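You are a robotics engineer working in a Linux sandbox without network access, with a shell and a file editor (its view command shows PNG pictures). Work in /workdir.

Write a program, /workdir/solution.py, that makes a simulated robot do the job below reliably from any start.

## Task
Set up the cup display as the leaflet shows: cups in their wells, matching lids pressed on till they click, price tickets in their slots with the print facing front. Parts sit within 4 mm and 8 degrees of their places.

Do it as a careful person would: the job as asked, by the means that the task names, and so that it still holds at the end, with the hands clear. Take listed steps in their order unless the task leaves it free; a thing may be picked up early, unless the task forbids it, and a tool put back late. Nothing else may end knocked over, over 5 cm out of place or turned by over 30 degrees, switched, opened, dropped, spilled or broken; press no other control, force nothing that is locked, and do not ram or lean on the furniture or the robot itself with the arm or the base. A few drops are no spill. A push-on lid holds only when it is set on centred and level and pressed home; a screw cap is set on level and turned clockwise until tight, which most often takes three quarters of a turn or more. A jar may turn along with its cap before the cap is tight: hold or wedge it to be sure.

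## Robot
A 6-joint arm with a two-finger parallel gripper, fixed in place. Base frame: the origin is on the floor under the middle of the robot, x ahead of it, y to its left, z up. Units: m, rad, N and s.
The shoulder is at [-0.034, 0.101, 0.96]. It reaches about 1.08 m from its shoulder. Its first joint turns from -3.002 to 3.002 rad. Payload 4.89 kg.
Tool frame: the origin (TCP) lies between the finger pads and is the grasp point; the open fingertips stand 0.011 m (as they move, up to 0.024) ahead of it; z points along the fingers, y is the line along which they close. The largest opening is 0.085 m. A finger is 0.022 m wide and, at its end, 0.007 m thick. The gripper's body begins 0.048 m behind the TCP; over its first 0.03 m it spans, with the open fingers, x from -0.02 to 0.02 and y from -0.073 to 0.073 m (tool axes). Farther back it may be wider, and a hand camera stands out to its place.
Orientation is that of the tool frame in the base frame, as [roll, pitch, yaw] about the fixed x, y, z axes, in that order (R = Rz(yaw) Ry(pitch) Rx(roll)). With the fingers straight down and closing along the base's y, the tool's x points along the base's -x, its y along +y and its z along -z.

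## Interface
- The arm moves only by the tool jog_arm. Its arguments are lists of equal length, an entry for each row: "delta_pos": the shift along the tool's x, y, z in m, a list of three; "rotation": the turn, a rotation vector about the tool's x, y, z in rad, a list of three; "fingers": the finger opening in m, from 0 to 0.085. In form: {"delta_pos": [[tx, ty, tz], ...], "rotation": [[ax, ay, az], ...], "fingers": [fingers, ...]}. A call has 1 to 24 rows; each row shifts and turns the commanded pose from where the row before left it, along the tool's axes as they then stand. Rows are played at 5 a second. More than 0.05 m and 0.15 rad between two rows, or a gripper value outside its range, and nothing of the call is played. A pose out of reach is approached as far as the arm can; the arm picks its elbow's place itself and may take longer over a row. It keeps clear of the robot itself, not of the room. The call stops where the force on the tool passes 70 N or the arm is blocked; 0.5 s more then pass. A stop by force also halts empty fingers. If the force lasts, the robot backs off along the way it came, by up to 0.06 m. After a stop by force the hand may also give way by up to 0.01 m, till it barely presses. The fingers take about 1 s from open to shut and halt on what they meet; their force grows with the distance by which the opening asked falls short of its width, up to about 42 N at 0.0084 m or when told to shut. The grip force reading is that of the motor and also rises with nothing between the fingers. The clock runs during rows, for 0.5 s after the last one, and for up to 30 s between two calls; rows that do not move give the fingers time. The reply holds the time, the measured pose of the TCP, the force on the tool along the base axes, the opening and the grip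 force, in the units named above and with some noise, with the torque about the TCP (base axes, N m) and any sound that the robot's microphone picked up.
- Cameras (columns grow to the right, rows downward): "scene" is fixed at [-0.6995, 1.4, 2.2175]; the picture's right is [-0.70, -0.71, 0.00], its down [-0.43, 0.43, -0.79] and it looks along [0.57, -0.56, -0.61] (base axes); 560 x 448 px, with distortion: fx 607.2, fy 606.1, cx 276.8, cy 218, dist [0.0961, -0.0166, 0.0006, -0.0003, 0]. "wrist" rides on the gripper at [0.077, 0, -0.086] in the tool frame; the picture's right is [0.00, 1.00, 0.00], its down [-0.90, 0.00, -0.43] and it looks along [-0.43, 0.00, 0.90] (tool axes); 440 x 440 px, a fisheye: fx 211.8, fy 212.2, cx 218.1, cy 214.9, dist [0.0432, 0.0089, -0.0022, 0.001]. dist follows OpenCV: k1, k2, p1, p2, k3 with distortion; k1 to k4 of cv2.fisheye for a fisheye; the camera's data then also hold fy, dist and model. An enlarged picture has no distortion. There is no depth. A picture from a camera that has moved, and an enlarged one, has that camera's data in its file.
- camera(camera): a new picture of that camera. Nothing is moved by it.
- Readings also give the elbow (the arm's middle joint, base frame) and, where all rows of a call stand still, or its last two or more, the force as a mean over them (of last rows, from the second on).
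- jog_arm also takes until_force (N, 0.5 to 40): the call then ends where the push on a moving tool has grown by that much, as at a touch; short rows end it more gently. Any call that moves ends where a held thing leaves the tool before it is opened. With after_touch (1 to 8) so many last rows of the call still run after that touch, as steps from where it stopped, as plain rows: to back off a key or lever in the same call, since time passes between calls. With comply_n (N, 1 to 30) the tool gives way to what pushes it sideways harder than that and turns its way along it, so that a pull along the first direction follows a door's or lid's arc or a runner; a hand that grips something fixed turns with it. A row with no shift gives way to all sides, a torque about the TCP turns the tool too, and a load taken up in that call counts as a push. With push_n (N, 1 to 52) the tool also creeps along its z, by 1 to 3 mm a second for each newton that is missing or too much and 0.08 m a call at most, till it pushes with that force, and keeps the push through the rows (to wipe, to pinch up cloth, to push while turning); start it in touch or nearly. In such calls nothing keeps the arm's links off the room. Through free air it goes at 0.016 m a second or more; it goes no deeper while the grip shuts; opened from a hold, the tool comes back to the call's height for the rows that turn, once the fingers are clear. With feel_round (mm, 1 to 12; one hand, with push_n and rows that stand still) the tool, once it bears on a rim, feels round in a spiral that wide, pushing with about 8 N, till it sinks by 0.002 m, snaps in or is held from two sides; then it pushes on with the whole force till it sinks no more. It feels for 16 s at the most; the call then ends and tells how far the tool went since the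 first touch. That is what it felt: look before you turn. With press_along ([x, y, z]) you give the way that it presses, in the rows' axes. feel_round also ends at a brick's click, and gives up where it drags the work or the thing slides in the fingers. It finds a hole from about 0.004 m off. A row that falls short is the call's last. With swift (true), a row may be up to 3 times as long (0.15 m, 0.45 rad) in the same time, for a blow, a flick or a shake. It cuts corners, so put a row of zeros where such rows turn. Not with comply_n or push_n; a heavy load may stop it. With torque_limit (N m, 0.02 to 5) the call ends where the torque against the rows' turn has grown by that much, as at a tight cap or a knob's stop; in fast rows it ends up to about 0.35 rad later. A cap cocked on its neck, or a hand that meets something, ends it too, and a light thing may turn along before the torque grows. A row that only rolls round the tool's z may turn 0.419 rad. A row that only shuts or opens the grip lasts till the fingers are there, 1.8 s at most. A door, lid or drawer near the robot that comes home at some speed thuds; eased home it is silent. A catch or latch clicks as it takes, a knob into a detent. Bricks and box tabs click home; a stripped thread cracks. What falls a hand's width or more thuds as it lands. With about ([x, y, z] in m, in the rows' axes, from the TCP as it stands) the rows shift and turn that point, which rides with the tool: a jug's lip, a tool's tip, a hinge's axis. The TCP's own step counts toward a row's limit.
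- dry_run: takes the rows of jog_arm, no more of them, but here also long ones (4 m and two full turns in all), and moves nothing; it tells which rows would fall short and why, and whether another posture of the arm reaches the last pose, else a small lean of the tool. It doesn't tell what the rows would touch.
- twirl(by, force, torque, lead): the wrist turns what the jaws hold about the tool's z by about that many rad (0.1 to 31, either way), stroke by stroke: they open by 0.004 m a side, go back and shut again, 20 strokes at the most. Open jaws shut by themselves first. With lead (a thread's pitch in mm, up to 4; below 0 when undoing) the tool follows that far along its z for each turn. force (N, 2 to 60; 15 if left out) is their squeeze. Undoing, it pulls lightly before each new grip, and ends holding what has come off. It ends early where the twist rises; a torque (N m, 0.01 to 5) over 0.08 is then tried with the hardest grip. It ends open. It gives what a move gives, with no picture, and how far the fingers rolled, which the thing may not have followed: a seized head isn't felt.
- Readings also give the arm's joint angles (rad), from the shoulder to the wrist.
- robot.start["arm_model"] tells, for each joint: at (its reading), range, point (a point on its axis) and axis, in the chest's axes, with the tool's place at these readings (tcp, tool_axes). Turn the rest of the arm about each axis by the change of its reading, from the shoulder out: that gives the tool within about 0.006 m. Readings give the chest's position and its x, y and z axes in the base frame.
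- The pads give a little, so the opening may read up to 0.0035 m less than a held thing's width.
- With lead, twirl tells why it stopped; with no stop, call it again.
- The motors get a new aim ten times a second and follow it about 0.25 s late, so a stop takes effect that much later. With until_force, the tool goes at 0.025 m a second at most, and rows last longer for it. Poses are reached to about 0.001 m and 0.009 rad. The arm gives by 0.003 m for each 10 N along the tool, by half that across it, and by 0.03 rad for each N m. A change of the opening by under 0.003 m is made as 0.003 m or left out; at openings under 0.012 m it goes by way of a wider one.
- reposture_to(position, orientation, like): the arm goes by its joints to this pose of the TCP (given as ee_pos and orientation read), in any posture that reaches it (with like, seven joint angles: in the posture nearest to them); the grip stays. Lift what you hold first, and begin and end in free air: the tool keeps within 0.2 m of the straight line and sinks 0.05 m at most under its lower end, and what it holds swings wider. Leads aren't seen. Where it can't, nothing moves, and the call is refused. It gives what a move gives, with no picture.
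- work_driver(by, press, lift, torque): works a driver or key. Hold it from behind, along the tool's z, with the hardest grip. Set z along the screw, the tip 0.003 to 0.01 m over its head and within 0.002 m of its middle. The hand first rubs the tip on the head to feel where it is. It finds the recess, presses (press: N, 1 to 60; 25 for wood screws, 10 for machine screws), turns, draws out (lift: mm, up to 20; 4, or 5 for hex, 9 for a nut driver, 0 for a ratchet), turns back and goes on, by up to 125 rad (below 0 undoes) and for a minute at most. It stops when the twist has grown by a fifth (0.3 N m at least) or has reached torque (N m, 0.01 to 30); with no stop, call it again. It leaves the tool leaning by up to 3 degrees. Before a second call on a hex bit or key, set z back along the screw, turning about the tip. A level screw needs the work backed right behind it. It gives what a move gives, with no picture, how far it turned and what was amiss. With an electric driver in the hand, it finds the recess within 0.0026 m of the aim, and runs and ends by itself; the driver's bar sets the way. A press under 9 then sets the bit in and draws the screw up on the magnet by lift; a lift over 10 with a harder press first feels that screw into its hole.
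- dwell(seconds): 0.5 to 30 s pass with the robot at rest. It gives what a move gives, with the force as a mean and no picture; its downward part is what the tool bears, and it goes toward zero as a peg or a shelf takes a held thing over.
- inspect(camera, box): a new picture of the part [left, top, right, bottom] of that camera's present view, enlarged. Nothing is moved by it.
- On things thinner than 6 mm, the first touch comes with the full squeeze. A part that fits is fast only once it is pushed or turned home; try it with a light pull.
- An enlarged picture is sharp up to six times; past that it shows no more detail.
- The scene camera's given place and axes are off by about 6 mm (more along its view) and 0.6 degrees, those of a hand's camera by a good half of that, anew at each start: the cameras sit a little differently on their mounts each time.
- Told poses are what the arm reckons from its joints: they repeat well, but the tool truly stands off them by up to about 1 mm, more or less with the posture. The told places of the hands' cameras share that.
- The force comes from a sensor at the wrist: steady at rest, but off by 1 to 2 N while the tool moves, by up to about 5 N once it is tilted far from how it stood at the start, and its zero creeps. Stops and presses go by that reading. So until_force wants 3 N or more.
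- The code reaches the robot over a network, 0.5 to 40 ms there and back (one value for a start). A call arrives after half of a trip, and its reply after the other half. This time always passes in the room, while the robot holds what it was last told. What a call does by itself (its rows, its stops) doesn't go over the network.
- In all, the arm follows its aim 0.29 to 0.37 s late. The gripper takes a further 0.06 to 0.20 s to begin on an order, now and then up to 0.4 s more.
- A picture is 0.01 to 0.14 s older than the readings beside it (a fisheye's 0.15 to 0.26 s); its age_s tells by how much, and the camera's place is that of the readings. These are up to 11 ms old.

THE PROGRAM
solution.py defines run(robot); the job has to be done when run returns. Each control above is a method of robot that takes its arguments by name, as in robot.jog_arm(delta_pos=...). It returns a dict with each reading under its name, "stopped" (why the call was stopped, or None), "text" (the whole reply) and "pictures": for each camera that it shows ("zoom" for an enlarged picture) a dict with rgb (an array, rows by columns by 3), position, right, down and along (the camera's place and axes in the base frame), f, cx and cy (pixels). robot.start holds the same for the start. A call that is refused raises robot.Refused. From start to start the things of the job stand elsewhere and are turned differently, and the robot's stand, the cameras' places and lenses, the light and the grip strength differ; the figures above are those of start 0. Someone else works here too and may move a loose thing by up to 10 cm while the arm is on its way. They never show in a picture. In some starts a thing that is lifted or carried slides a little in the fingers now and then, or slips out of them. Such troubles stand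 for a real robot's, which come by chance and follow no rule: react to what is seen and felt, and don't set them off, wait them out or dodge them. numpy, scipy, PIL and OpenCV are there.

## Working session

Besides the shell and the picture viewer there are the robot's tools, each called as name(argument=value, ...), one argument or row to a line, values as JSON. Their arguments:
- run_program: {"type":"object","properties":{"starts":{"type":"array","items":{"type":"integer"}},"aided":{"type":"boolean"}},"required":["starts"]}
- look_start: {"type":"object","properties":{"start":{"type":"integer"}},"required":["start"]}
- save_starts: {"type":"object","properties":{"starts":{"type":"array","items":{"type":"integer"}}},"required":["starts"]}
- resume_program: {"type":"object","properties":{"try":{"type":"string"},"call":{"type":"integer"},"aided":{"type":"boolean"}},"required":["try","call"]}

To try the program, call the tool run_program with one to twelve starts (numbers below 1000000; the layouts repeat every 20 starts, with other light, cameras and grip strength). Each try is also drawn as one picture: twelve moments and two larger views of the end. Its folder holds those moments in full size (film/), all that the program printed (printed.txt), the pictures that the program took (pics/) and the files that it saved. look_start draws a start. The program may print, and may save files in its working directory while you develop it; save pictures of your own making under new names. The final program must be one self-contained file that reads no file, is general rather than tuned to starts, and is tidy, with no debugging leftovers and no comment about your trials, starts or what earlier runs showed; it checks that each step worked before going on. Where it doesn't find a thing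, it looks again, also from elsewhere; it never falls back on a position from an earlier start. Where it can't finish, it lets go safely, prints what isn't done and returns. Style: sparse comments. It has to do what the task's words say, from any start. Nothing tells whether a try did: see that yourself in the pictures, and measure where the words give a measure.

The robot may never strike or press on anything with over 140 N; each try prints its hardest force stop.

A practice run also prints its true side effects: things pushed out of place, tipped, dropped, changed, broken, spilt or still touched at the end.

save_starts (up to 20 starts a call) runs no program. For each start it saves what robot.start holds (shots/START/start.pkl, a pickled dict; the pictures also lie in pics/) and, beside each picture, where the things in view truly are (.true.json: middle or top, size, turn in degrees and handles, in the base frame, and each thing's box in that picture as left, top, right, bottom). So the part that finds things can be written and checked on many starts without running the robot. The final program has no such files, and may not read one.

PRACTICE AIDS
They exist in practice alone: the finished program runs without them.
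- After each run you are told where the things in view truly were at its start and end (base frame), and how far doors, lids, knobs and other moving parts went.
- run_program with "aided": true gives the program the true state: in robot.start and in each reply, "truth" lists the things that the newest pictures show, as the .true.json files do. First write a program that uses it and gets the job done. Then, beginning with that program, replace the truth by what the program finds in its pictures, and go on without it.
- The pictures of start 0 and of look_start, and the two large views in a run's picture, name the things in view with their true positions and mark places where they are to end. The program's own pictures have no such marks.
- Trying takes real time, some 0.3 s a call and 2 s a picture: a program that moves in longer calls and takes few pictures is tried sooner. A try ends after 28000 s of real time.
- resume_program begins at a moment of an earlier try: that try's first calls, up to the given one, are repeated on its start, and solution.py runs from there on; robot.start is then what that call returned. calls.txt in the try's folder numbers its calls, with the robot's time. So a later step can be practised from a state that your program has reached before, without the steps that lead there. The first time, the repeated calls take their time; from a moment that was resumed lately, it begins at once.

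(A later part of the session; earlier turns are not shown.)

```bash
cd /workdir && cat src/f_job.py
```

```text
# By kind: how deep a part goes in, the force that tells of a touch, the step of the search, and how short it may stop.
SEATING = {"cup": (WELL_DEPTH, 3, (0.0012, 0.0012), 0.0025),
           "lid": (LID_HEIGHT - LID_ABOVE_RIM, 3, (0.001, 0.001), 0.002),
           "ticket": (SLOT_DEPTH, 4, (0.0005, 0.0008), 0.003)}
SEARCH = [(0, 0), (1, 0), (-1, 0), (0, 0), (0, 1), (0, -1), (1.4, 1.4), (-1.4, -1.4), (1.4, -1.4), (-1.4, 1.4)]
FRESH_START = 3  # the step of the search before which everything is measured anew


class Job:
    def __init__(self, robot):
        self.arm = Arm(robot)
        self.table = Table(self.arm)
        self.scout = Scout(self.table)
        self.grasp = None
        self.failures = Counter()

    def pick(self, part, least_room):
        """Takes the part up, unless it turns out to be in its place already; says whether it did."""
        table, heading, searched, replanned, missed = self.table, None, False, False, []
        for _ in range(8):
            if part.pose is None:
                self.scout.search(part)
                searched = True
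                if table.in_place(part, part.pose):
                    return False
            planned = table.plan(part, heading, least_room, missed)
            rise = self.approach(part, planned)
            if not self.scout.confirm(part, searched):
                part.forget()
                continue
            heading = heading_of(planned.hand.R)[0]
            self.grasp = table.plan(part, heading, least_room, missed)
            change = planned.hand.twist_to(self.grasp.hand)
            if np.linalg.norm(change[:3]) > 0.006 or np.linalg.norm(change[3:]) > 0.15:
                if not replanned:
                    replanned = True
                    continue
                rise = self.approach(part, self.grasp)
            if self.close_on(self.grasp, rise):
                middle = self.arm.pose.inverse(part.pose.p)
                part.in_hand = Pose(middle * [1, 0, 1], self.grasp.in_hand.R)
                part.floor, part.snapped = -np.inf, False
                return True
            self.arm.move(self.grasp.hand.shifted(UP * rise), step=0.012)
            point = part.pose.p
            part.forget()
            searched, replanned = self.scout.locate(part, point), False
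            unmoved = searched and np.linalg.norm(part.pose.p - point) < 0.005
            missed = missed + [self.grasp.hand.R] if unmoved else []
        raise Trouble("it could not be taken")

    def approach(self, part, grasp):
        """Brings the open hand over the grasp; gives how far above it."""
        hand, opening = grasp.hand, grasp.wide + 0.016
        rise = max(0.06 if part.height < 0.02 else 0.045, self.table.safe_height(hand, hand, opening) - hand.p[2])
        self.table.travel(hand.shifted(UP * rise), opening)
        return rise

    def close_on(self, grasp, rise):
        """Comes down round the part and shuts the fingers; says whether they hold it."""
        arm, hand = self.arm, grasp.hand
        arm.move(hand.shifted(UP * (rise - 0.008)), fingers=grasp.wide, step=0.004)
        if arm.move(hand.shifted(UP * 0.007 * grasp.touches_down), step=0.005, until_force=5):
            return False
        if grasp.touches_down:
            arm.feel(-UP * 0.013, 3, step=0.001)
            arm.move(arm.aim.shifted(hand.R[2, 2] * UP * (tip_reach(grasp.wide) - tip_reach(grasp.width))), rest=1)
        elif np.linalg.norm(arm.pose.p - hand.p) > 0.0009:
            arm.move(hand, rest=1)
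        arm.grip(grasp.tight, rows=4)
        if grasp.holds_at(arm.opening):
            return True
        arm.grip(grasp.wide)
        return False

    def need_room(self, part, pose):
        if self.table.room(pose @ part.in_hand.inverse, self.grasp.slack, self.table.blocks()) < -0.002:
            raise Trouble("the hand has no room to put it there")

    def carry(self, part, pose):
        self.table.travel(pose @ part.in_hand.inverse)

    def weigh_grip(self, part):
        """Measures how the held part lies in the hand; gives the view and whether the measure can be trusted."""
        hand = self.arm.pose
        part.pose = hand @ part.in_hand
        if not self.grasp.holds_at(self.arm.opening):
            raise Trouble("it has left the fingers")
        view = self.scout.zoom(part.pose.p, 0.05)
        if self.grasp.thin:
            shift = ticket_shift(view, part.pose)
            pose = part.pose if shift is None else part.pose @ upright(shift)
            trusted = shift is not None and abs(shift[1]) < 0.0013
        else:
            fit = fit_held(part, view, self.grasp.pivot, 0.02 if self.grasp.by_edges else 0.005)
            pose = fit.pose if fit.support > 0.4 else part.pose
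            swing = np.linalg.norm(turn_vector(pose.R.T @ hand.R @ self.grasp.in_hand.R))
            trusted = fit.support > 0.4 and swing < 0.45
        part.in_hand, part.pose = hand.inverse @ pose, pose
        return view, trusted

    def square_up(self, part):
        """Stands a ticket that has slid in the fingers on the tier before its slot, and grips it afresh."""
        arm, table = self.arm, self.table
        part.in_hand = self.grasp.in_hand
        standing = table.place_of(part).shifted(table.stand.R @ [-0.009, 0, SLOT_DEPTH])
        hand = standing @ part.in_hand.inverse
        self.carry(part, standing.shifted(UP * 0.016))
        if not arm.feel(-UP * 0.026, 3):
            raise Trouble("it meets nothing")
        above = hand.shifted(UP * max(arm.aim.p[2] - hand.p[2] - 0.004, 0))
        arm.move(above, fingers=self.grasp.slack, rest=2, free=False)
        arm.move(hand, step=0.002, until_force=4)
        arm.grip(self.grasp.tight)

    def doubt_seat(self, part):
        if part.kind == "lid":
            self.table.cups[part.index].forget()

    def sink(self, part, goal, depth, force):
        """Lowers the held part from this far above the goal; gives how far short of it the part stopped."""
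        arm = self.arm
        above = goal.shifted(UP * depth) @ part.in_hand.inverse
        self.need_room(part, goal)
        over = Pose(np.r_[above.p[:2], arm.aim.p[2]], above.R)
        if not arm.move(over) and not arm.move(above, step=0.004, until_force=force):
            arm.centre_over(above)
            if not arm.feel(-UP * (depth + 0.006), force):
                self.doubt_seat(part)
                raise Trouble("it meets nothing")
        if not self.grasp.holds_at(arm.opening):
            raise Trouble("it has left the fingers")
        return (arm.pose @ part.in_hand).p[2] - goal.p[2]

    def insert(self, part):
        table, arm = self.table, self.arm
        depth, force, step, slack = SEATING[part.kind]
        turned = table.place_of(part).inverse @ self.grasp.goal
        stand_checks = 2

        def hover():
            self.carry(part, (table.place_of(part) @ turned).shifted(UP * (depth + 0.016)))
            return self.weigh_grip(part)

        for count, offset in enumerate(SEARCH[:FRESH_START + 1] if self.grasp.by_edges else SEARCH):
            if count == FRESH_START:
                self.scout.find_stand()
            view, trusted = hover()
            if stand_checks and not self.scout.sees_stand(view):
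                stand_checks -= 1
                self.scout.find_stand()
                view, trusted = hover()
            if self.grasp.thin and (not trusted or count == FRESH_START):
                self.square_up(part)
                hover()
            elif not trusted:
                raise Trouble("it has turned in the fingers")
            arm.clicked = False
            goal = (table.place_of(part) @ turned).shifted(table.stand.R @ np.r_[np.multiply(offset, step), 0])
            if self.sink(part, goal, depth + 0.003, force) < slack:
                break
            arm.rise(0.008)
        else:
            self.doubt_seat(part)
            raise Trouble("it does not go in")
        if part.kind == "lid":
            resting = arm.aim
            arm.feel(-UP * 0.009, 16, step=0.0015)
            arm.move(resting.shifted(-UP * 0.001), rest=1, free=False)
        self.let_go(part)
        part.snapped = arm.clicked

    def let_go(self, part):
        part.pose, part.in_hand = self.arm.pose @ part.in_hand, None
        self.arm.grip(self.grasp.slack)
        self.arm.rise(0.04)

    def set_down(self, part, pose):
        self.carry(part, pose.shifted(UP * 0.025))
        self.weigh_grip(part)
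        self.need_room(part, pose.shifted(UP * 0.006))
        self.carry(part, pose.shifted(UP * 0.02))
        self.arm.feel(-UP * 0.035, 3)
        self.let_go(part)

    def press_home(self, lid):
        """Presses on a lid with the fingertips, unless it has clicked already."""
        arm, table = self.arm, self.table
        top = lid.pose(UP * LID_HEIGHT / 2)
        hand = Pose(top + UP * (tip_reach(0.02) + 0.004), hand_axes(table.facing - np.pi / 2))
        for force in (22, 28):
            if not lid.snapped:
                table.travel(hand.shifted(UP * 0.015), 0.02)
                arm.clicked = False
                arm.move(hand, step=0.01)
                arm.feel(-UP * 0.022, force)
                arm.move(hand.shifted(UP * 0.03), step=0.012, rest=1)
                lid.snapped = arm.clicked
        if not lid.snapped:
            raise Trouble("it does not click")

    def straighten(self, ticket):
        """Pinches a ticket that leans in its slot, pushes it home and lets it go upright."""
        arm, table = self.arm, self.table
        top = table.place_of(ticket)(UP * ticket.height / 2)
        hand = Pose(top + UP * (tip_reach(TICKET[0]) - 0.008), hand_axes(table.facing - np.pi / 2))
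        table.travel(hand.shifted(UP * 0.02), 0.014)
        arm.centre_over(hand)
        if not arm.move(arm.aim.shifted(-UP * 0.02), step=0.003, until_force=4):
            arm.grip(0)
            arm.feel(-UP * 0.01, 4)
            arm.grip(0.0065)
        arm.rise(0.04)

    def check(self, part):
        for tries_left in (2, 1, 0):
            if part.kind == "ticket":
                view = self.scout.front_view(row_y(part.index), 0.05)
            else:
                view = self.scout.zoom(self.table.place_of(part).p, 0.045)
            if not self.scout.seated(part, view):
                break
            if part.kind != "ticket" or not self.scout.leans(part, view):
                return
            if tries_left:
                self.straighten(part)
        part.forget()
        raise Trouble("it does not sit in its place")

    def install(self, part, least_room):
        for _ in range(5):
            if not self.pick(part, least_room):
                break
            if self.grasp.final:
                self.insert(part)
                self.check(part)
                break
            self.set_down(part, self.grasp.goal)
            if part.kind == "ticket":
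                part.forget()
        else:
            raise Trouble("it does not come to lie within the hand's reach")
        if part.kind == "lid":
            self.press_home(part)
        part.placed = True

    def free_hand(self):
        """Puts down what the hand still holds, and clears the fingers."""
        arm, table, part = self.arm, self.table, self.table.held
        if part and self.grasp.holds_at(arm.opening):
            with suppress(Trouble):
                arm.rise(0.02)
                self.set_down(part, table.parking(part, self.grasp.slack))
        if table.held and self.grasp.holds_at(arm.opening):
            with suppress(Trouble):
                arm.feel(-UP * (arm.aim.p[2] - table.board + BOARD_THICKNESS), 3, step=0.005)
        if table.held:
            self.let_go(part)
            part.forget()

    def pending(self):
        """The parts that are still to do, of the first kind that has any."""
        parts = [part for part in self.table.parts if not part.placed and self.failures[part] < 8
                 and (part.kind != "lid" or self.table.cups[part.index].placed)]
        return [part for part in reversed(parts) if part.kind == parts[0].kind]

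    def complete(self):
        """Works through the parts. One that has fallen comes next; one that is hemmed in waits for the others."""
        fallen = None
        while self.pending():
            part = min(self.pending(), key=lambda part: (part is not fallen, self.failures[part]))
            self.grasp = fallen = None
            if self.failures[part]:
                part.forget()
            try:
                self.install(part, 0.002 if self.failures[part] < 3 else -0.002)
            except SETBACKS as trouble:
                print(f"{part.name}: {trouble}")
                self.failures[part] += 1
                fallen = self.table.held
                self.free_hand()

    def review(self):
        """Looks the display over from the front, and forgets what is no longer in place."""
        table = self.table
        for pair in ((0, 1), (2, 3), (4, 5)):
            middle = np.mean([row_y(i) for i in pair])
            view = self.scout.front_view(middle, 0.09)
            if not self.scout.sees_stand(view):
                self.scout.find_stand()
                view = self.scout.front_view(middle, 0.09)
            for part in table.lids + table.tickets:
                if part.index in pair and part.placed and not self.scout.seated(part, view):
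                    part.forget()

    def work(self):
        self.scout.survey()
        self.complete()
        for _ in range(3):
            self.review()
            if not self.pending():
                break
            self.complete()

    def withdraw(self):
        self.free_hand()
        point = self.arm.aim.p if self.table.stand is None else self.table.stand([-0.15, 0, 0.25])
        self.table.travel(Pose(point, hand_axes(0)), WIDE_OPEN)


def run(robot):
    job = Job(robot)
    for step in (job.work, job.withdraw):
        try:
            step()
        except SETBACKS as trouble:
            print(f"Stopped: {trouble}")
    missing = [part.name for part in job.table.parts if not part.placed]
    print("Not done: " + ", ".join(missing) if missing else "The display is set up.")
```

```bash
cd /workdir && cat src/a_head.py src/c_arm.py
```

```text
"""Sets up the cup display: cups into their wells, lids onto the cups, price tickets into their slots."""
from collections import Counter
from contextlib import suppress
from dataclasses import dataclass, replace
from functools import lru_cache
from itertools import chain, product

import cv2
import numpy as np
from scipy.ndimage import gaussian_filter1d
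from scipy.optimize import least_squares
from scipy.spatial.transform import Rotation

# The leaflet's order, from left to right as seen from the front.
COLOURS = ("yellow", "red", "green", "orange", "blue", "purple")
HUES, WOOD_HUE = (48, 4, 125, 26, 220, 268), 36
LEAST_SATURATION = (0.60, 0.45, 0.28, 0.62, 0.40, 0.26)
LEAST_SUPPORT = {"cup": 0.5, "lid": 0.65, "ticket": 0.55}

CUP_HEIGHT = (0.0345, 0.0390, 0.0442, 0.0505, 0.0550, 0.0600)
CUP_RADIUS = (0.0185, 0.0200, 0.0220, 0.0240, 0.0255, 0.0270)
FOOT_SHARE, RIM_TUBE, RIM_WIDTH = 0.75, 0.001, 0.0012
LID_OVERHANG, LID_HEIGHT, LID_ABOVE_RIM = 0.0028, 0.009, 0.003
TICKET = np.array([0.002, 0.044, 0.036])
RACK_TOP, RACK_FLOOR, RACK_HALF_WIDTH = 0.012, 0.002, 0.013

# Stand frame: origin on the board under the middle of the wells, x to the back, y to the left.
WELL_RADIUS = (0.0163, 0.0175, 0.0190, 0.0204, 0.0215, 0.0225)
PITCH, HALF_LENGTH = 0.06782, 0.2144
FRONT, SLOT_X, STEP_X, BACK = -0.0859, -0.0700, -0.0359, 0.0359
LOWER_TIER, UPPER_TIER = 0.015, 0.034
WELL_DEPTH, SLOT_DEPTH, SLOT_HALF_LENGTH = 0.012, 0.010, 0.0229
WORK_HALF_WIDTH = 0.545
USUAL_BOARD_HEIGHT, BOARD_THICKNESS = 0.732, 0.012

UP = np.array([0.0, 0.0, 1.0])
FINGERS_DOWN = np.diag([-1.0, 1.0, -1.0])
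WIDE_OPEN, PAD_HALF_WIDTH = 0.085, 0.011
LEANS = (0, 0.1, 0.2, 0.3, 0.45, 0.6, 0.75, -0.1, -0.2, -0.3, -0.45, -0.6, -0.75, -0.9, -1.0)


class Trouble(Exception):
    """A step did not work."""


SETBACKS = (Trouble, ValueError, cv2.error)  # a picture that cannot be evaluated fails the step, too


def turn(vector):
    return Rotation.from_rotvec(vector).as_matrix()


def turn_vector(matrix):
    return Rotation.from_matrix(matrix).as_rotvec()


def unit(v):
    return v / (np.linalg.norm(v, axis=-1, keepdims=True) + 1e-12)


def wrap(angle):
    return (angle + np.pi) % (2 * np.pi) - np.pi


def ring(radius, z, count=48):
    a = np.linspace(0, 2 * np.pi, count, endpoint=False)
    return np.stack([radius * np.cos(a), radius * np.sin(a), np.full(count, z)], 1)


def corners(xs, ys, zs):
    return np.array([[x, y, z] for x in xs for y in ys for z in zs])


def disc(width):
    return cv2.getStructuringElement(cv2.MORPH_ELLIPSE, (max(int(width), 1),) * 2)


def hand_axes(yaw, lean=0.0):
    """Fingers down, turned by yaw, and leaning so that they point away from the camera's side."""
    return turn(UP * yaw) @ turn([0, -lean, 0]) @ FINGERS_DOWN


@dataclass(frozen=True)
class Pose:
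    p: np.ndarray
    R: np.ndarray

    def __call__(self, points):
        return np.asarray(points) @ self.R.T + self.p

    def __matmul__(self, other):
        return Pose(self(other.p), self.R @ other.R)

    @property
    def inverse(self):
        return Pose(-self.R.T @ self.p, self.R.T)

    @property
    def yaw(self):
        return np.arctan2(self.R[1, 0], self.R[0, 0])

    @property
    def tilt(self):
        return np.arccos(np.clip(self.R[2, 2], -1, 1))

    def shifted(self, shift):
        return Pose(self.p + shift, self.R)

    def nudged(self, twist):
        return Pose(self.p + twist[:3], turn(twist[3:]) @ self.R)

    def twist_to(self, other):
        return np.r_[other.p - self.p, turn_vector(other.R @ self.R.T)]


def upright(p, yaw=0.0):
    return Pose(np.array(p, float), turn(UP * yaw))


def tip_reach(opening):
    """How far the fingertips stand ahead of the TCP."""
    return np.sqrt(0.0575 ** 2 - (opening / 2 - 0.0057) ** 2) - 0.0335


def hand_pieces(opening):
    """The hand as convex pieces in the tool frame."""
    tip, y = tip_reach(opening), opening / 2
    swing = 0.8 * (1 - np.clip(opening / WIDE_OPEN, 0, 1)) - 0.12
    knuckle_y, knuckle_z = 0.0376 + 0.0317 * np.cos(swing), -0.0835 + 0.0317 * np.sin(swing)
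    profiles = [
        (0.0110, [(y, tip), (y + 0.007, tip), (y + 0.013, tip - 0.005), (y + 0.013, tip - 0.038), (y, tip - 0.038)]),
        (0.0135, [(y + 0.003, tip - 0.038), (y + 0.013, tip - 0.036), (y + 0.031, tip - 0.047),
                  (knuckle_y, knuckle_z), (knuckle_y - 0.014, knuckle_z - 0.006), (y + 0.003, tip - 0.05)]),
        (0.0195, [(y + 0.002, tip - 0.042), (y + 0.012, tip - 0.040), (0.019, -0.078), (0.007, -0.078)])]
    pieces = [np.array([[x, side * py, pz] for x in (-half, half) for py, pz in profile])
              for half, profile in profiles for side in (-1, 1)]
    return pieces + [np.vstack([corners((-0.014, 0.014), (-0.03, 0.03), (-0.048,)), ring(0.038, -0.08, 12)])]


@lru_cache(maxsize=None)
def hand_cloud(millimetres):
    """Points all over the hand at this opening, its camera and the wrist, in the tool frame."""
    pieces = hand_pieces(millimetres / 1000) + [corners((0.058, 0.102), (-0.02, 0.02), (-0.074, -0.1))]
    points = [(piece[:, None] + piece[None]).reshape(-1, 3) / 2 if len(piece) <= 12 else piece for piece in pieces]
    body = ((0.045, -0.09), (0.042, -0.11), (0.042, -0.15), (0.045, -0.19), (0.06, -0.24))
    points += [ring(radius, z, 12) for radius, z in body]
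    return np.unique(np.vstack(points).round(4), axis=0)


class Part:
    """A cup, lid or ticket. Its frame is at its middle with z up; a ticket's print faces -x.

    What is below its floor is hidden in a slot or well. Its home is where it was found at first.
    """

    def __init__(self, kind, index):
        self.kind, self.index = kind, index
        self.name = f"{COLOURS[index]} {kind}"
        self.pose = self.home = self.last_seen = self.in_hand = None
        self.floor = -np.inf
        self.placed = self.snapped = False
        if kind == "cup":
            self.radius, self.height = CUP_RADIUS[index], CUP_HEIGHT[index]
            tube = [(self.radius - RIM_TUBE * (1 - np.cos(a)), self.height / 2 - RIM_TUBE * (1 - np.sin(a)))
                    for a in np.radians([-45, 0, 45, 90])]
            self.points = np.vstack([ring(FOOT_SHARE * self.radius, -self.height / 2)] + [ring(r, z) for r, z in tube])
        elif kind == "lid":
            self.radius, self.height = CUP_RADIUS[index] + LID_OVERHANG, LID_HEIGHT
            self.points = np.vstack([ring(self.radius, -LID_HEIGHT / 2), ring(self.radius, LID_HEIGHT / 2 - 0.001),
                                     ring(self.radius - 0.0005, LID_HEIGHT / 2)])
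        else:
            self.radius, self.height = TICKET[1] / 2, TICKET[2]
            self.points = corners(*[(-s / 2, s / 2) for s in TICKET])

    def shape(self, pose):
        """Its points at this pose, as far as they show."""
        return np.maximum(pose(self.points), [-np.inf, -np.inf, self.floor])

    def stands_on_edge(self, pose):
        return self.kind == "ticket" and pose.R[2, 2] > 0.8

    def resting(self, point, axes):
        """Its pose when it is turned like this and set down on the point."""
        return Pose(point - UP * (self.points @ axes[2]).min(), axes)

    def forget(self):
        if self.pose is not None:
            self.last_seen = self.pose.p
        self.pose, self.placed = None, False


def heading_of(R):
    """Splits the hand's axes into a yaw and what is left of the turn from pointing straight down."""
    x, y, z, w = Rotation.from_matrix(R @ FINGERS_DOWN).as_quat()
    yaw = wrap(2 * np.arctan2(z, w))
    return yaw, turn_vector(turn(-UP * yaw) @ R @ FINGERS_DOWN)


def between(a, b, share):
    """A pose on the way from a to b; the wrist never turns through its rear."""
    (yaw_a, lean_a), (yaw_b, lean_b) = heading_of(a.R), heading_of(b.R)
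    axes = turn(UP * (yaw_a + share * (yaw_b - yaw_a))) @ turn(lean_a + share * (lean_b - lean_a)) @ FINGERS_DOWN
    return Pose(a.p + share * (b.p - a.p), axes)


class Arm:
    """Moves to absolute poses. Rows count from the commanded pose, which is estimated from the readings."""

    UNSURE = np.diag([0.002] * 3 + [0.005] * 3) ** 2
    SCATTER = np.diag([0.0003] * 3 + [0.0012] * 3) ** 2

    def __init__(self, robot):
        self.robot, self.reply = robot, robot.start
        self.aim, self.doubt = self.pose, self.UNSURE.copy()
        self.fingers = WIDE_OPEN
        self.clicked = False
        model = robot.start["arm_model"]
        joints = np.array(model["point"]) + robot.start["chest position"]
        across, approach = np.array(model["axis"][1]), np.array(model["axis"][6])
        tcp = np.array(model["tcp"]) + robot.start["chest position"]

        def in_plane(v):
            return np.linalg.norm(v - (v @ across) * across)

        self.shoulder = joints[0]
        self.stretch = in_plane(joints[3] - joints[1]) + in_plane(joints[4] - joints[3])
        self.tool_length = (tcp - joints[5]) @ approach
        wrist = tcp - approach * self.tool_length
        self.wrist_link, self.sidestep = np.linalg.norm(wrist - joints[5]), (wrist - joints[0]) @ across

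    @property
    def pose(self):
        return Pose(np.array(self.reply["ee_pos"]), Rotation.from_euler("xyz", self.reply["orientation"]).as_matrix())

    @property
    def opening(self):
        return self.reply["opening"]

    def call(self, control, **arguments):
        try:
            return getattr(self.robot, control)(**arguments)
        except self.robot.Refused as refusal:
            raise Trouble(f"the robot refused: {refusal}") from refusal

    def wrist_joints(self, pose):
        """Where the wrist's three joints stand at this pose, from the hand to the forearm's end."""
        wrist = pose.p - pose.R[:, 2] * self.tool_length
        x, y, _ = wrist - self.shoulder
        bearing = np.arctan2(y, x) - np.arcsin(self.sidestep / max(np.hypot(x, y), 0.2))
        across = np.array([-np.sin(bearing), np.cos(bearing), 0])
        bend = wrist - self.wrist_link * unit(np.cross(pose.R[:, 2], across))
        return np.array([wrist, bend, bend - self.sidestep * across])

    def reaches(self, pose):
        """Whether the pose leaves some margin to the joints' ends and to the robot's own body."""
        joints = self.wrist_joints(pose)
        wrist, bend, forearm_end = joints - self.shoulder
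        yaw, bearing = heading_of(pose.R)[0], np.arctan2(forearm_end[1], forearm_end[0])
        return (np.linalg.norm(wrist[:2]) > 0.25 and np.linalg.norm(forearm_end) < self.stretch - 0.012
                and abs(joints[2, :2]).max() > 0.205 - 0.5 * forearm_end[2]
                and abs(yaw - bearing) < 2.75 and abs(yaw) < 2.9
                and -0.8 < pose.R[:, 2] @ unit(bend - forearm_end) < 0.92)

    def move(self, *goals, fingers=None, step=0.045, rest=0, free=True, **options):
        """Goes through the goals in straight lines. Gives the reason if the move was stopped."""
        self.fingers = self.fingers if fingers is None else float(np.clip(fingers, 0, WIDE_OPEN))
        path = [self.aim]
        for goal in goals:
            start = path[-1]
            (yaw_a, lean_a), (yaw_b, lean_b) = heading_of(start.R), heading_of(goal.R)
            angle = abs(yaw_b - yaw_a) + np.linalg.norm(lean_b - lean_a)
            count = int(np.ceil(max(np.linalg.norm(goal.p - start.p) / step, angle / 0.14) - 1e-6))
            if count and len(path) > 1:
                path.append(start)  # a still row keeps the corner from being cut
            path += [between(start, goal, (i + 1) / count) for i in range(count)]
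        path += [path[-1]] * max(rest, 2 - len(path))
        for first in range(0, len(path) - 1, 24):
            leg = path[first:first + 25]
            steps = [a.inverse @ b for a, b in zip(leg, leg[1:])]
            rows = dict(delta_pos=[row.p.tolist() for row in steps], fingers=[self.fingers] * len(steps),
                        rotation=[turn_vector(row.R).tolist() for row in steps])
            # Sent to a pose out of reach, the arm may swing into another posture.
            if goals and "would fall short" in self.call("dry_run", **rows):
                self._note_arrival(leg[0], free=False)
                raise Trouble("the way is out of the arm's reach")
            self.reply = self.call("jog_arm", **rows, **options)
            self.clicked |= any(sound in str(self.reply.get("heard")) for sound in ("snap", "click"))
            if self.reply["stopped"]:
                self._note_stop(leg, "until_force" in options)
                return self.reply["stopped"]
            if "out of reach" in self.reply["text"]:
                self._note_stop(leg, False)
                raise Trouble("the arm fell short")
        self._note_arrival(path[-1], free)
        return None

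    def _note_stop(self, leg, expected):
        way = leg[-1].p - leg[0].p
        if expected and np.linalg.norm(way) > 1e-4:
            way = unit(way)
            on_line = leg[0].p + way * ((self.pose.p - leg[0].p) @ way)
            if np.linalg.norm(on_line - self.pose.p) < 0.002 and np.allclose(leg[0].R, leg[-1].R, atol=0.003):
                self.aim = Pose(on_line, leg[-1].R)
                self.doubt[:3, :3] += np.outer(way, way) * 0.002 ** 2
                return
        self.aim, self.doubt = self.pose, self.UNSURE.copy()

    def _note_arrival(self, goal, free):
        carry = np.eye(6)
        carry[:3, 3:] = np.cross(np.eye(3), goal.p - self.aim.p).T
        self.doubt = carry @ self.doubt @ carry.T + self.SCATTER * 0.01
        self.aim = goal
        if free:
            error = goal.twist_to(self.pose)
            if error @ np.linalg.solve(self.doubt + self.SCATTER, error) > 30:
                self.doubt += self.UNSURE
            gain = self.doubt @ np.linalg.inv(self.doubt + self.SCATTER)
            self.aim, self.doubt = goal.nudged(gain @ error), (np.eye(6) - gain) @ self.doubt

    def centre_over(self, goal, tolerance=0.0005):
        """Corrects the tool's place in free air until it stands over the goal."""
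        for _ in range(2):
            error = (goal.p - self.pose.p) * [1, 1, 0]
            if np.linalg.norm(error) < tolerance or self.move(self.aim.shifted(0.8 * error), rest=1):
                break

    def feel(self, shift, force, step=0.002):
        """Moves until it meets this force; says whether it did."""
        return bool(self.move(self.aim.shifted(shift), step=step, until_force=force, free=False))

    def grip(self, opening, rows=3):
        self.move(fingers=opening, rest=rows, free=False)

    def rise(self, height):
        self.move(self.aim.shifted(UP * height), step=0.012, rest=2)
```

```bash
cd /workdir && cat src/d_table.py
```

```text
@dataclass
class Block:
    """An obstacle: a rounded oblong standing on the board. A loose one may have been moved since it was seen."""
    pose: Pose
    half: tuple
    radius: float
    top: float
    loose: bool = False

    def distance(self, points):
        local = abs(self.pose.inverse(points)[..., :2]) - self.half
        return np.linalg.norm(np.maximum(local, 0), axis=-1) + np.minimum(local.max(-1), 0) - self.radius

    def solid(self, bottom):
        x, y = self.half
        return self.pose(corners((-x, x), (-y, y), np.array([bottom, self.top]) - self.pose.p[2]))

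    def screens(self, point, eye):
        """Whether it stands between the eye and a point that is beside it and lower."""
        nearer = point + 0.003 * unit(eye - point)
        return point[2] < self.top and 0 < self.distance(nearer) < self.distance(point) - 0.0003


@dataclass
class Grasp:
    hand: Pose
    in_hand: Pose
    pivot: np.ndarray
    width: float
    by_edges: bool
    touches_down: bool
    cost: float
    goal: Pose = None
    final: bool = False

    @property
    def thin(self):
        return self.width == TICKET[0]

    @property
    def wide(self):
        """The opening on the way down to the part."""
        return self.width + (0.010 if self.by_edges else 0.012 if self.thin else 0.014)

    @property
    def slack(self):
        """The opening that lets the part go."""
        return self.width + (0.0045 if self.thin else 0.008 if self.by_edges else 0.012)

    @property
    def tight(self):
        """The opening asked while holding; a ticket's edges get only a light squeeze."""
        return max(self.width - (0.004 if self.by_edges else 0.008), 0)

    def holds_at(self, opening):
        return self.tight + 0.001 < opening < self.width + (0.0012 if self.thin else 0.004)


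class Table:
    """What is known of the things on the table, and where the hand has room among them."""

    def __init__(self, arm):
        self.arm = arm
        self.stand = self.origin = None
        self.cups, self.lids, self.tickets = ([Part(kind, i) for i in range(6)] for kind in ("cup", "lid", "ticket"))
        self.parts = self.cups + self.lids + self.tickets
        self.clutter = []

    @property
    def board(self):
        return USUAL_BOARD_HEIGHT if self.stand is None else self.stand.p[2]

    @property
    def facing(self):
        """The heading that looks square at the stand from the robot's side."""
        return wrap(2 * self.stand.yaw) / 2

    @property
    def empty_wells(self):
        return [cup.index for cup in self.cups if not cup.placed]

    @property
    def held(self):
        return next((part for part in self.parts if part.in_hand is not None), None)

    def move_stand(self, stand):
        for part in self.parts:
            if part.placed:
                part.pose = stand @ self.stand.inverse @ part.pose
        self.stand = stand
        if not any(part.home for part in self.parts):
            self.origin = upright(stand.p, self.facing)

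    def place_of(self, part):
        if part.kind == "ticket":
            return self.stand @ upright([SLOT_X, row_y(part.index), LOWER_TIER - SLOT_DEPTH + part.height / 2])
        cup = self.cups[part.index]
        well = self.stand @ upright([0, row_y(part.index), UPPER_TIER - WELL_DEPTH + cup.height / 2])
        if part.kind == "cup":
            return well
        rim = (cup.pose or well)(UP * cup.height / 2)
        return Pose(np.r_[rim[:2], well.p[2] + cup.height / 2 + LID_ABOVE_RIM - LID_HEIGHT / 2], self.stand.R)

    def in_place(self, part, pose):
        place = self.place_of(part)
        error = place.twist_to(pose)
        angle = np.linalg.norm(error[3:]) if part.kind == "ticket" else pose.tilt
        return np.linalg.norm(error[:3]) < 0.003 and angle < np.radians(6)

    def fixtures(self):
        """The stand's two tiers, then the rack."""
        tiers = [Block(self.stand @ upright([(a + b) / 2, 0, 0]), ((b - a) / 2, HALF_LENGTH), 0, self.board + top)
                 for a, b, top in ((FRONT, STEP_X, LOWER_TIER), (STEP_X, BACK, UPPER_TIER))]
        rack = [Block(upright(ticket.home.p, ticket.home.yaw), (RACK_HALF_WIDTH, 0.042), 0, self.board + RACK_TOP)
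                for ticket in self.tickets if ticket.home]
        return tiers + rack

    def level_at(self, point):
        return max([self.board] + [block.top for block in self.fixtures() if block.distance(point) < -0.003])

    def on_stand(self, point):
        return any(tier.distance(point) < 0 for tier in self.fixtures()[:2])

    def blocks(self, skip=None):
        if self.stand is None:
            return []
        leaflet = Block(self.origin @ upright([0.3, 0, 0]), (0.15, 0.19), 0, self.board + 0.28)
        blocks = self.fixtures() + [leaflet] + self.clutter
        for part in self.parts:
            if part.pose is None or part is skip or part.in_hand is not None:
                continue
            points = part.pose(part.points)
            top = points[:, 2].max()
            if part.kind != "ticket" and abs(part.pose.R[2, 2]) > 0.98:
                blocks.append(Block(upright(part.pose.p), (0, 0), part.radius, top, not part.placed))
            else:
                centre, size, angle = cv2.minAreaRect(points[:, :2].astype(np.float32))
                blocks.append(Block(upright([*centre, 0], np.radians(angle)), np.array(size) / 2, 0, top))
        return blocks

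    def bulk(self, hand, opening):
        """Points all over the hand and the wrist's joints at this pose."""
        joints = self.arm.wrist_joints(hand)[:, None] + np.vstack([ring(0.065, -0.03, 8), -0.068 * UP])
        return np.vstack([hand(hand_cloud(round(opening * 1000))), joints.reshape(-1, 3)])

    def allows(self, hand):
        """Whether the arm reaches this pose within the work area, and so keeps off the walls."""
        sideways = self.origin.inverse(self.bulk(hand, WIDE_OPEN))[:, 1]
        return self.arm.reaches(hand) and abs(sideways).max() < WORK_HALF_WIDTH

    def room(self, hand, opening, blocks, ground=np.inf):
        """The least sideways room round the hand as it comes down to this pose; -1 where it cannot get there."""
        points = self.bulk(hand, opening)
        fingers = hand.inverse(points)[:, 2] > -0.04
        if (points[:, 2] < min(self.board, ground) + np.where(fingers, -0.002, 0.008)).any():
            return -1
        if not (self.allows(hand) and self.arm.reaches(hand.shifted(UP * 0.06))):
            return -1
        lowest = points[:, 2].min()
        return min([0.05] + [block.distance(points[points[:, 2] < block.top + 0.003]).min() for block in blocks
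                             if block.top + 0.003 > lowest and block.distance(hand.p) < 0.45])

    def safe_height(self, start, goal, fingers):
        """How high the TCP has to be for the hand and its load to pass over everything on the way."""
        load = self.held.in_hand(self.held.points) if self.held else np.zeros((0, 3))
        angle = abs(heading_of(goal.R)[0] - heading_of(start.R)[0]) + np.linalg.norm(turn_vector(start.R.T @ goal.R))
        count = 1 + int(np.ceil(np.linalg.norm(goal.p - start.p) / 0.02 + angle / 0.2))
        way = [between(start, goal, share) for share in np.linspace(0, 1, count)]
        points = np.vstack([cloud - UP * pose.p[2] for pose in way for cloud in (
            self.bulk(pose, self.arm.opening)[::2], self.bulk(pose, fingers)[1::2], pose(load))])
        heights = [self.board - points[:, 2].min()]
        for block in self.blocks():
            near = block.distance(points) < (0.11 if block.loose else 0.02)
            heights.append(block.top - points[near, 2].min(initial=np.inf))
        return max(heights) + 0.013

    def route(self, start, goal, fingers):
        """The waypoints that lead up, across above everything near the way, and down to the goal."""
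        straight = np.linalg.norm((goal.p - start.p)[:2]) < 0.004 and np.allclose(goal.R, start.R, atol=0.05)
        height = 0 if straight else self.safe_height(start, goal, fingers)
        return [pose.shifted(UP * max(height - pose.p[2], 0)) for pose in (start, goal)] + [goal]

    def in_the_open(self, pose):
        """A pose abreast of this one, high before the stand, where the hand can turn freely."""
        sideways = np.clip(self.origin.inverse(pose.p)[1], -0.3, 0.3)
        return Pose(self.origin([-0.1, sideways, 0.22]), hand_axes(heading_of(pose.R)[0]))

    def travel(self, goal, fingers=None):
        """Takes the hand to the goal; by way of the open where the direct route is not allowed."""
        arm, start = self.arm, self.arm.aim
        fingers = arm.fingers if fingers is None or self.held else fingers
        way = self.route(start, goal, fingers)
        crossing = [between(*way[:2], share) for share in np.linspace(0, 1, 9)]
        if self.origin and np.linalg.norm(start.twist_to(goal)) > 0.06 and not all(map(self.allows, crossing)):
            stops = [start, self.in_the_open(start), self.in_the_open(goal), goal]
            way = [pose for a, b in zip(stops, stops[1:]) for pose in self.route(a, b, fingers)]
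        stop = None
        if fingers != arm.fingers and way[0].p[2] > start.p[2] + 0.002:
            stop = arm.move(way[0], step=0.03)
        stop = stop or arm.move(*way, fingers=fingers, rest=2, step=0.035 if self.held else 0.045)
        if stop:
            raise Trouble(f"the way was cut short: {stop}")

    def holds(self, part, pose):
        """Where a part can be held: its frame, the closing line, width, point between the pads, depth and cost."""
        if part.kind != "ticket":
            axis = pose.R[:, 2]
            spots = [(0, 2 * part.radius, 0.0025, 0)]
            if part.kind == "cup":
                spots = [(part.height / 2, 2 * part.radius, 0.017, 0), (part.height / 2, 2 * part.radius, 0.011, 1),
                         (-0.005, (1 + FOOT_SHARE) * part.radius, 0.004, 3)]
            for across in ring(1, 0, 36) @ self.stand.R.T:
                if abs(across @ axis) < 0.1:
                    across = unit(across - (across @ axis) * axis)
                    frame = Pose(pose.p, np.stack([across, np.cross(axis, across), axis], 1))
                    yield from ((frame, across, width, pose(UP * z), depth, cost) for z, width, depth, cost in spots)
            return
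        for sign in (1, -1):
            if part.stands_on_edge(pose):
                for depth, cost in ((0.012, 0), (0.008, 0.4)):
                    yield pose, sign * pose.R[:, 0], TICKET[0], pose(UP * part.height / 2), depth, cost
            for line, along in ((1, 2), (2, 1)):
                for offset in (-0.01, 0, 0.01) if abs(pose.R[2, line]) < 0.4 else ():
                    point = pose.p + offset * pose.R[:, along]
                    yield pose, sign * pose.R[:, line], TICKET[line], point, 0.008, 4 + 20 * abs(offset)

    def grasps(self, part, pose):
        bottom = max(pose(part.points)[:, 2].min(), part.floor)
        for frame, across, width, point, depth, cost in self.holds(part, pose):
            by_edges = part.kind == "ticket" and width > TICKET[0]
            down = unit(across * across[2] - UP)
            side = np.cross(across, down)
            clear = point[2] - bottom - width / 2 * abs(across[2])
            for lean in LEANS:
                x, z = np.cos(lean) * side + np.sin(lean) * down, np.cos(lean) * down - np.sin(lean) * side
                spare = clear - (0 if by_edges else 0.002) - PAD_HALF_WIDTH * abs(x[2])
                cornered = spare < (0 if by_edges else -0.002)
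                if cornered:
                    tip = point - UP * clear + x * PAD_HALF_WIDTH * np.sign(x[2]) * (abs(lean) > 0.05)
                else:
                    tip = point + z * min(depth, spare / -z[2])
                hand = Pose(tip - z * tip_reach(width), np.stack([x, across, z], 1))
                touches_down = cornered or by_edges and spare < -z[2] * depth
                yield Grasp(hand, hand.inverse @ frame, hand.inverse(point), width, by_edges, touches_down, cost)

    def best_grasp(self, part, goals, heading, least_room, missed):
        """The grasp and goal with room round the hand at both ends that need the least turning and leaning."""
        def effort(hand, wanted):
            yaw, lean = np.arctan2(-hand.R[0, 1], hand.R[1, 1]), np.arccos(np.clip(-hand.R[2, 2], -1, 1))
            return 0.3 * abs(wrap(yaw - wanted)) + 0.3 * (abs(yaw) > 1.8) + 2 * lean * (1 + lean)

        def strain(hand, opening, blocks, least):
            room = self.room(hand, opening, blocks, bottom)
            return 150 * max(0.01 - room, 0) + 1000 * max(0.002 - room, 0) if room > least else np.inf

        blocks = self.blocks(part)
        bottom = part.pose(part.points)[:, 2].min()
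        beside = [block for block in blocks if block.top > bottom + 0.002]
        usual = self.facing - np.pi / 2
        grasps = [replace(grasp, cost=grasp.cost + effort(grasp.hand, usual if heading is None else heading))
                  for grasp in self.grasps(part, part.pose)
                  if all(np.linalg.norm(turn_vector(axes.T @ grasp.hand.R)) > 0.28 for axes in missed)]
        best, best_cost = None, np.inf
        for grasp in sorted(grasps, key=lambda grasp: grasp.cost):
            if grasp.cost >= best_cost:
                break
            cost = grasp.cost + strain(grasp.hand, grasp.wide, beside, least_room)
            for goal in goals:
                hand = goal @ grasp.in_hand.inverse
                total = cost + effort(hand, usual)
                if total < best_cost:
                    total += strain(hand, grasp.slack, blocks, -0.001)
                    if total < best_cost:
                        best, best_cost = replace(grasp, goal=goal), total
        return best

    def free_spots(self, part):
        """Places on the board that cups or lids have left, the roomiest and nearest first."""
        blocks = self.blocks(part)
        spots = [np.r_[other.home.p[:2], self.board] for other in self.cups + self.lids if other.home]
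        rooms = [min(block.distance(spot) for block in blocks) for spot in spots]
        scores = [min(room, 0.07) - 0.1 * np.linalg.norm(spot[:2]) for room, spot in zip(rooms, spots)]
        return [spots[i] for i in np.argsort(scores)[::-1] if rooms[i] > part.radius + 0.008][:5]

    def stages(self, part):
        """Where a part may be brought next, best first: its place, or a free spot to lie more handily."""
        place = self.place_of(part)
        if part.kind != "ticket":
            yield True, [place, place @ upright(np.zeros(3), np.pi)]
        elif part.pose.R[2, 0] < 0.5:
            yield True, [place]
        blocks = self.blocks(part)
        if part.kind == "ticket":
            print_up, toppling, print_down = (turn([0, angle, 0]) for angle in (np.pi / 2, 0.2, -np.pi / 2))
            ways = [[print_up], [toppling, toppling @ turn([np.pi, 0, 0])], [print_down]]
        else:
            lying = 1.46 if part.kind == "cup" else np.pi / 2
            ways = [[turn([angle, 0, 0]) for angle in angles] for angles in ([0], [lying, -lying], [np.pi])]
        for attitudes in ways:
            goals = [part.resting(spot, turn(UP * yaw) @ axes) for spot in self.free_spots(part)
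                     for yaw in np.arange(8) * np.pi / 4 for axes in attitudes]
            yield False, [goal for goal in goals if abs(goal.R[2, 2]) > 0.5 or self.can_raise(goal, blocks)]

    def can_raise(self, pose, blocks):
        """Whether a hand that leans far over has room to take a lying part, so as to turn it up."""
        top = np.arctan2(pose.R[1, 2], pose.R[0, 2])
        print_down = pose.R[2, 0] > 0.5
        ways = [hand_axes(top, 0.75), hand_axes(top + np.pi, 0.75)] if print_down else [hand_axes(top, -1.0)]
        return any(self.room(Pose(pose.p - axes[:, 2] * 0.035, axes), 0.06, blocks) > 0.015 for axes in ways)

    def plan(self, part, heading, least_room, missed):
        """The next grasp of the part; none with the hand turned as in one that has missed."""
        for final, goals in self.stages(part):
            grasp = self.best_grasp(part, goals, heading, least_room, missed) if goals else None
            if grasp:
                return replace(grasp, final=final)
        raise Trouble("the hand has no room to take it")

    def parking(self, part, opening):
        """A pose in which the held part can be put down; a cup or lid upright, if the hand has room for that."""
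        blocks, held = self.blocks(), self.arm.pose @ part.in_hand
        righted = turn(unit(np.cross(held.R[:, 2], UP)) * held.tilt) @ held.R
        attitudes = [held.R] if part.kind == "ticket" else [righted, held.R]
        poses = [part.home] if part.kind == "ticket" and part.home else []
        poses += [part.resting(spot, turn(UP * yaw) @ axes)
                  for axes, yaw, spot in product(attitudes, (0, np.pi / 2, -np.pi / 2), self.free_spots(part))]
        for pose in poses:
            if self.room(pose @ part.in_hand.inverse, opening, blocks) > 0:
                return pose
        raise Trouble("there is no room to put it down")
```

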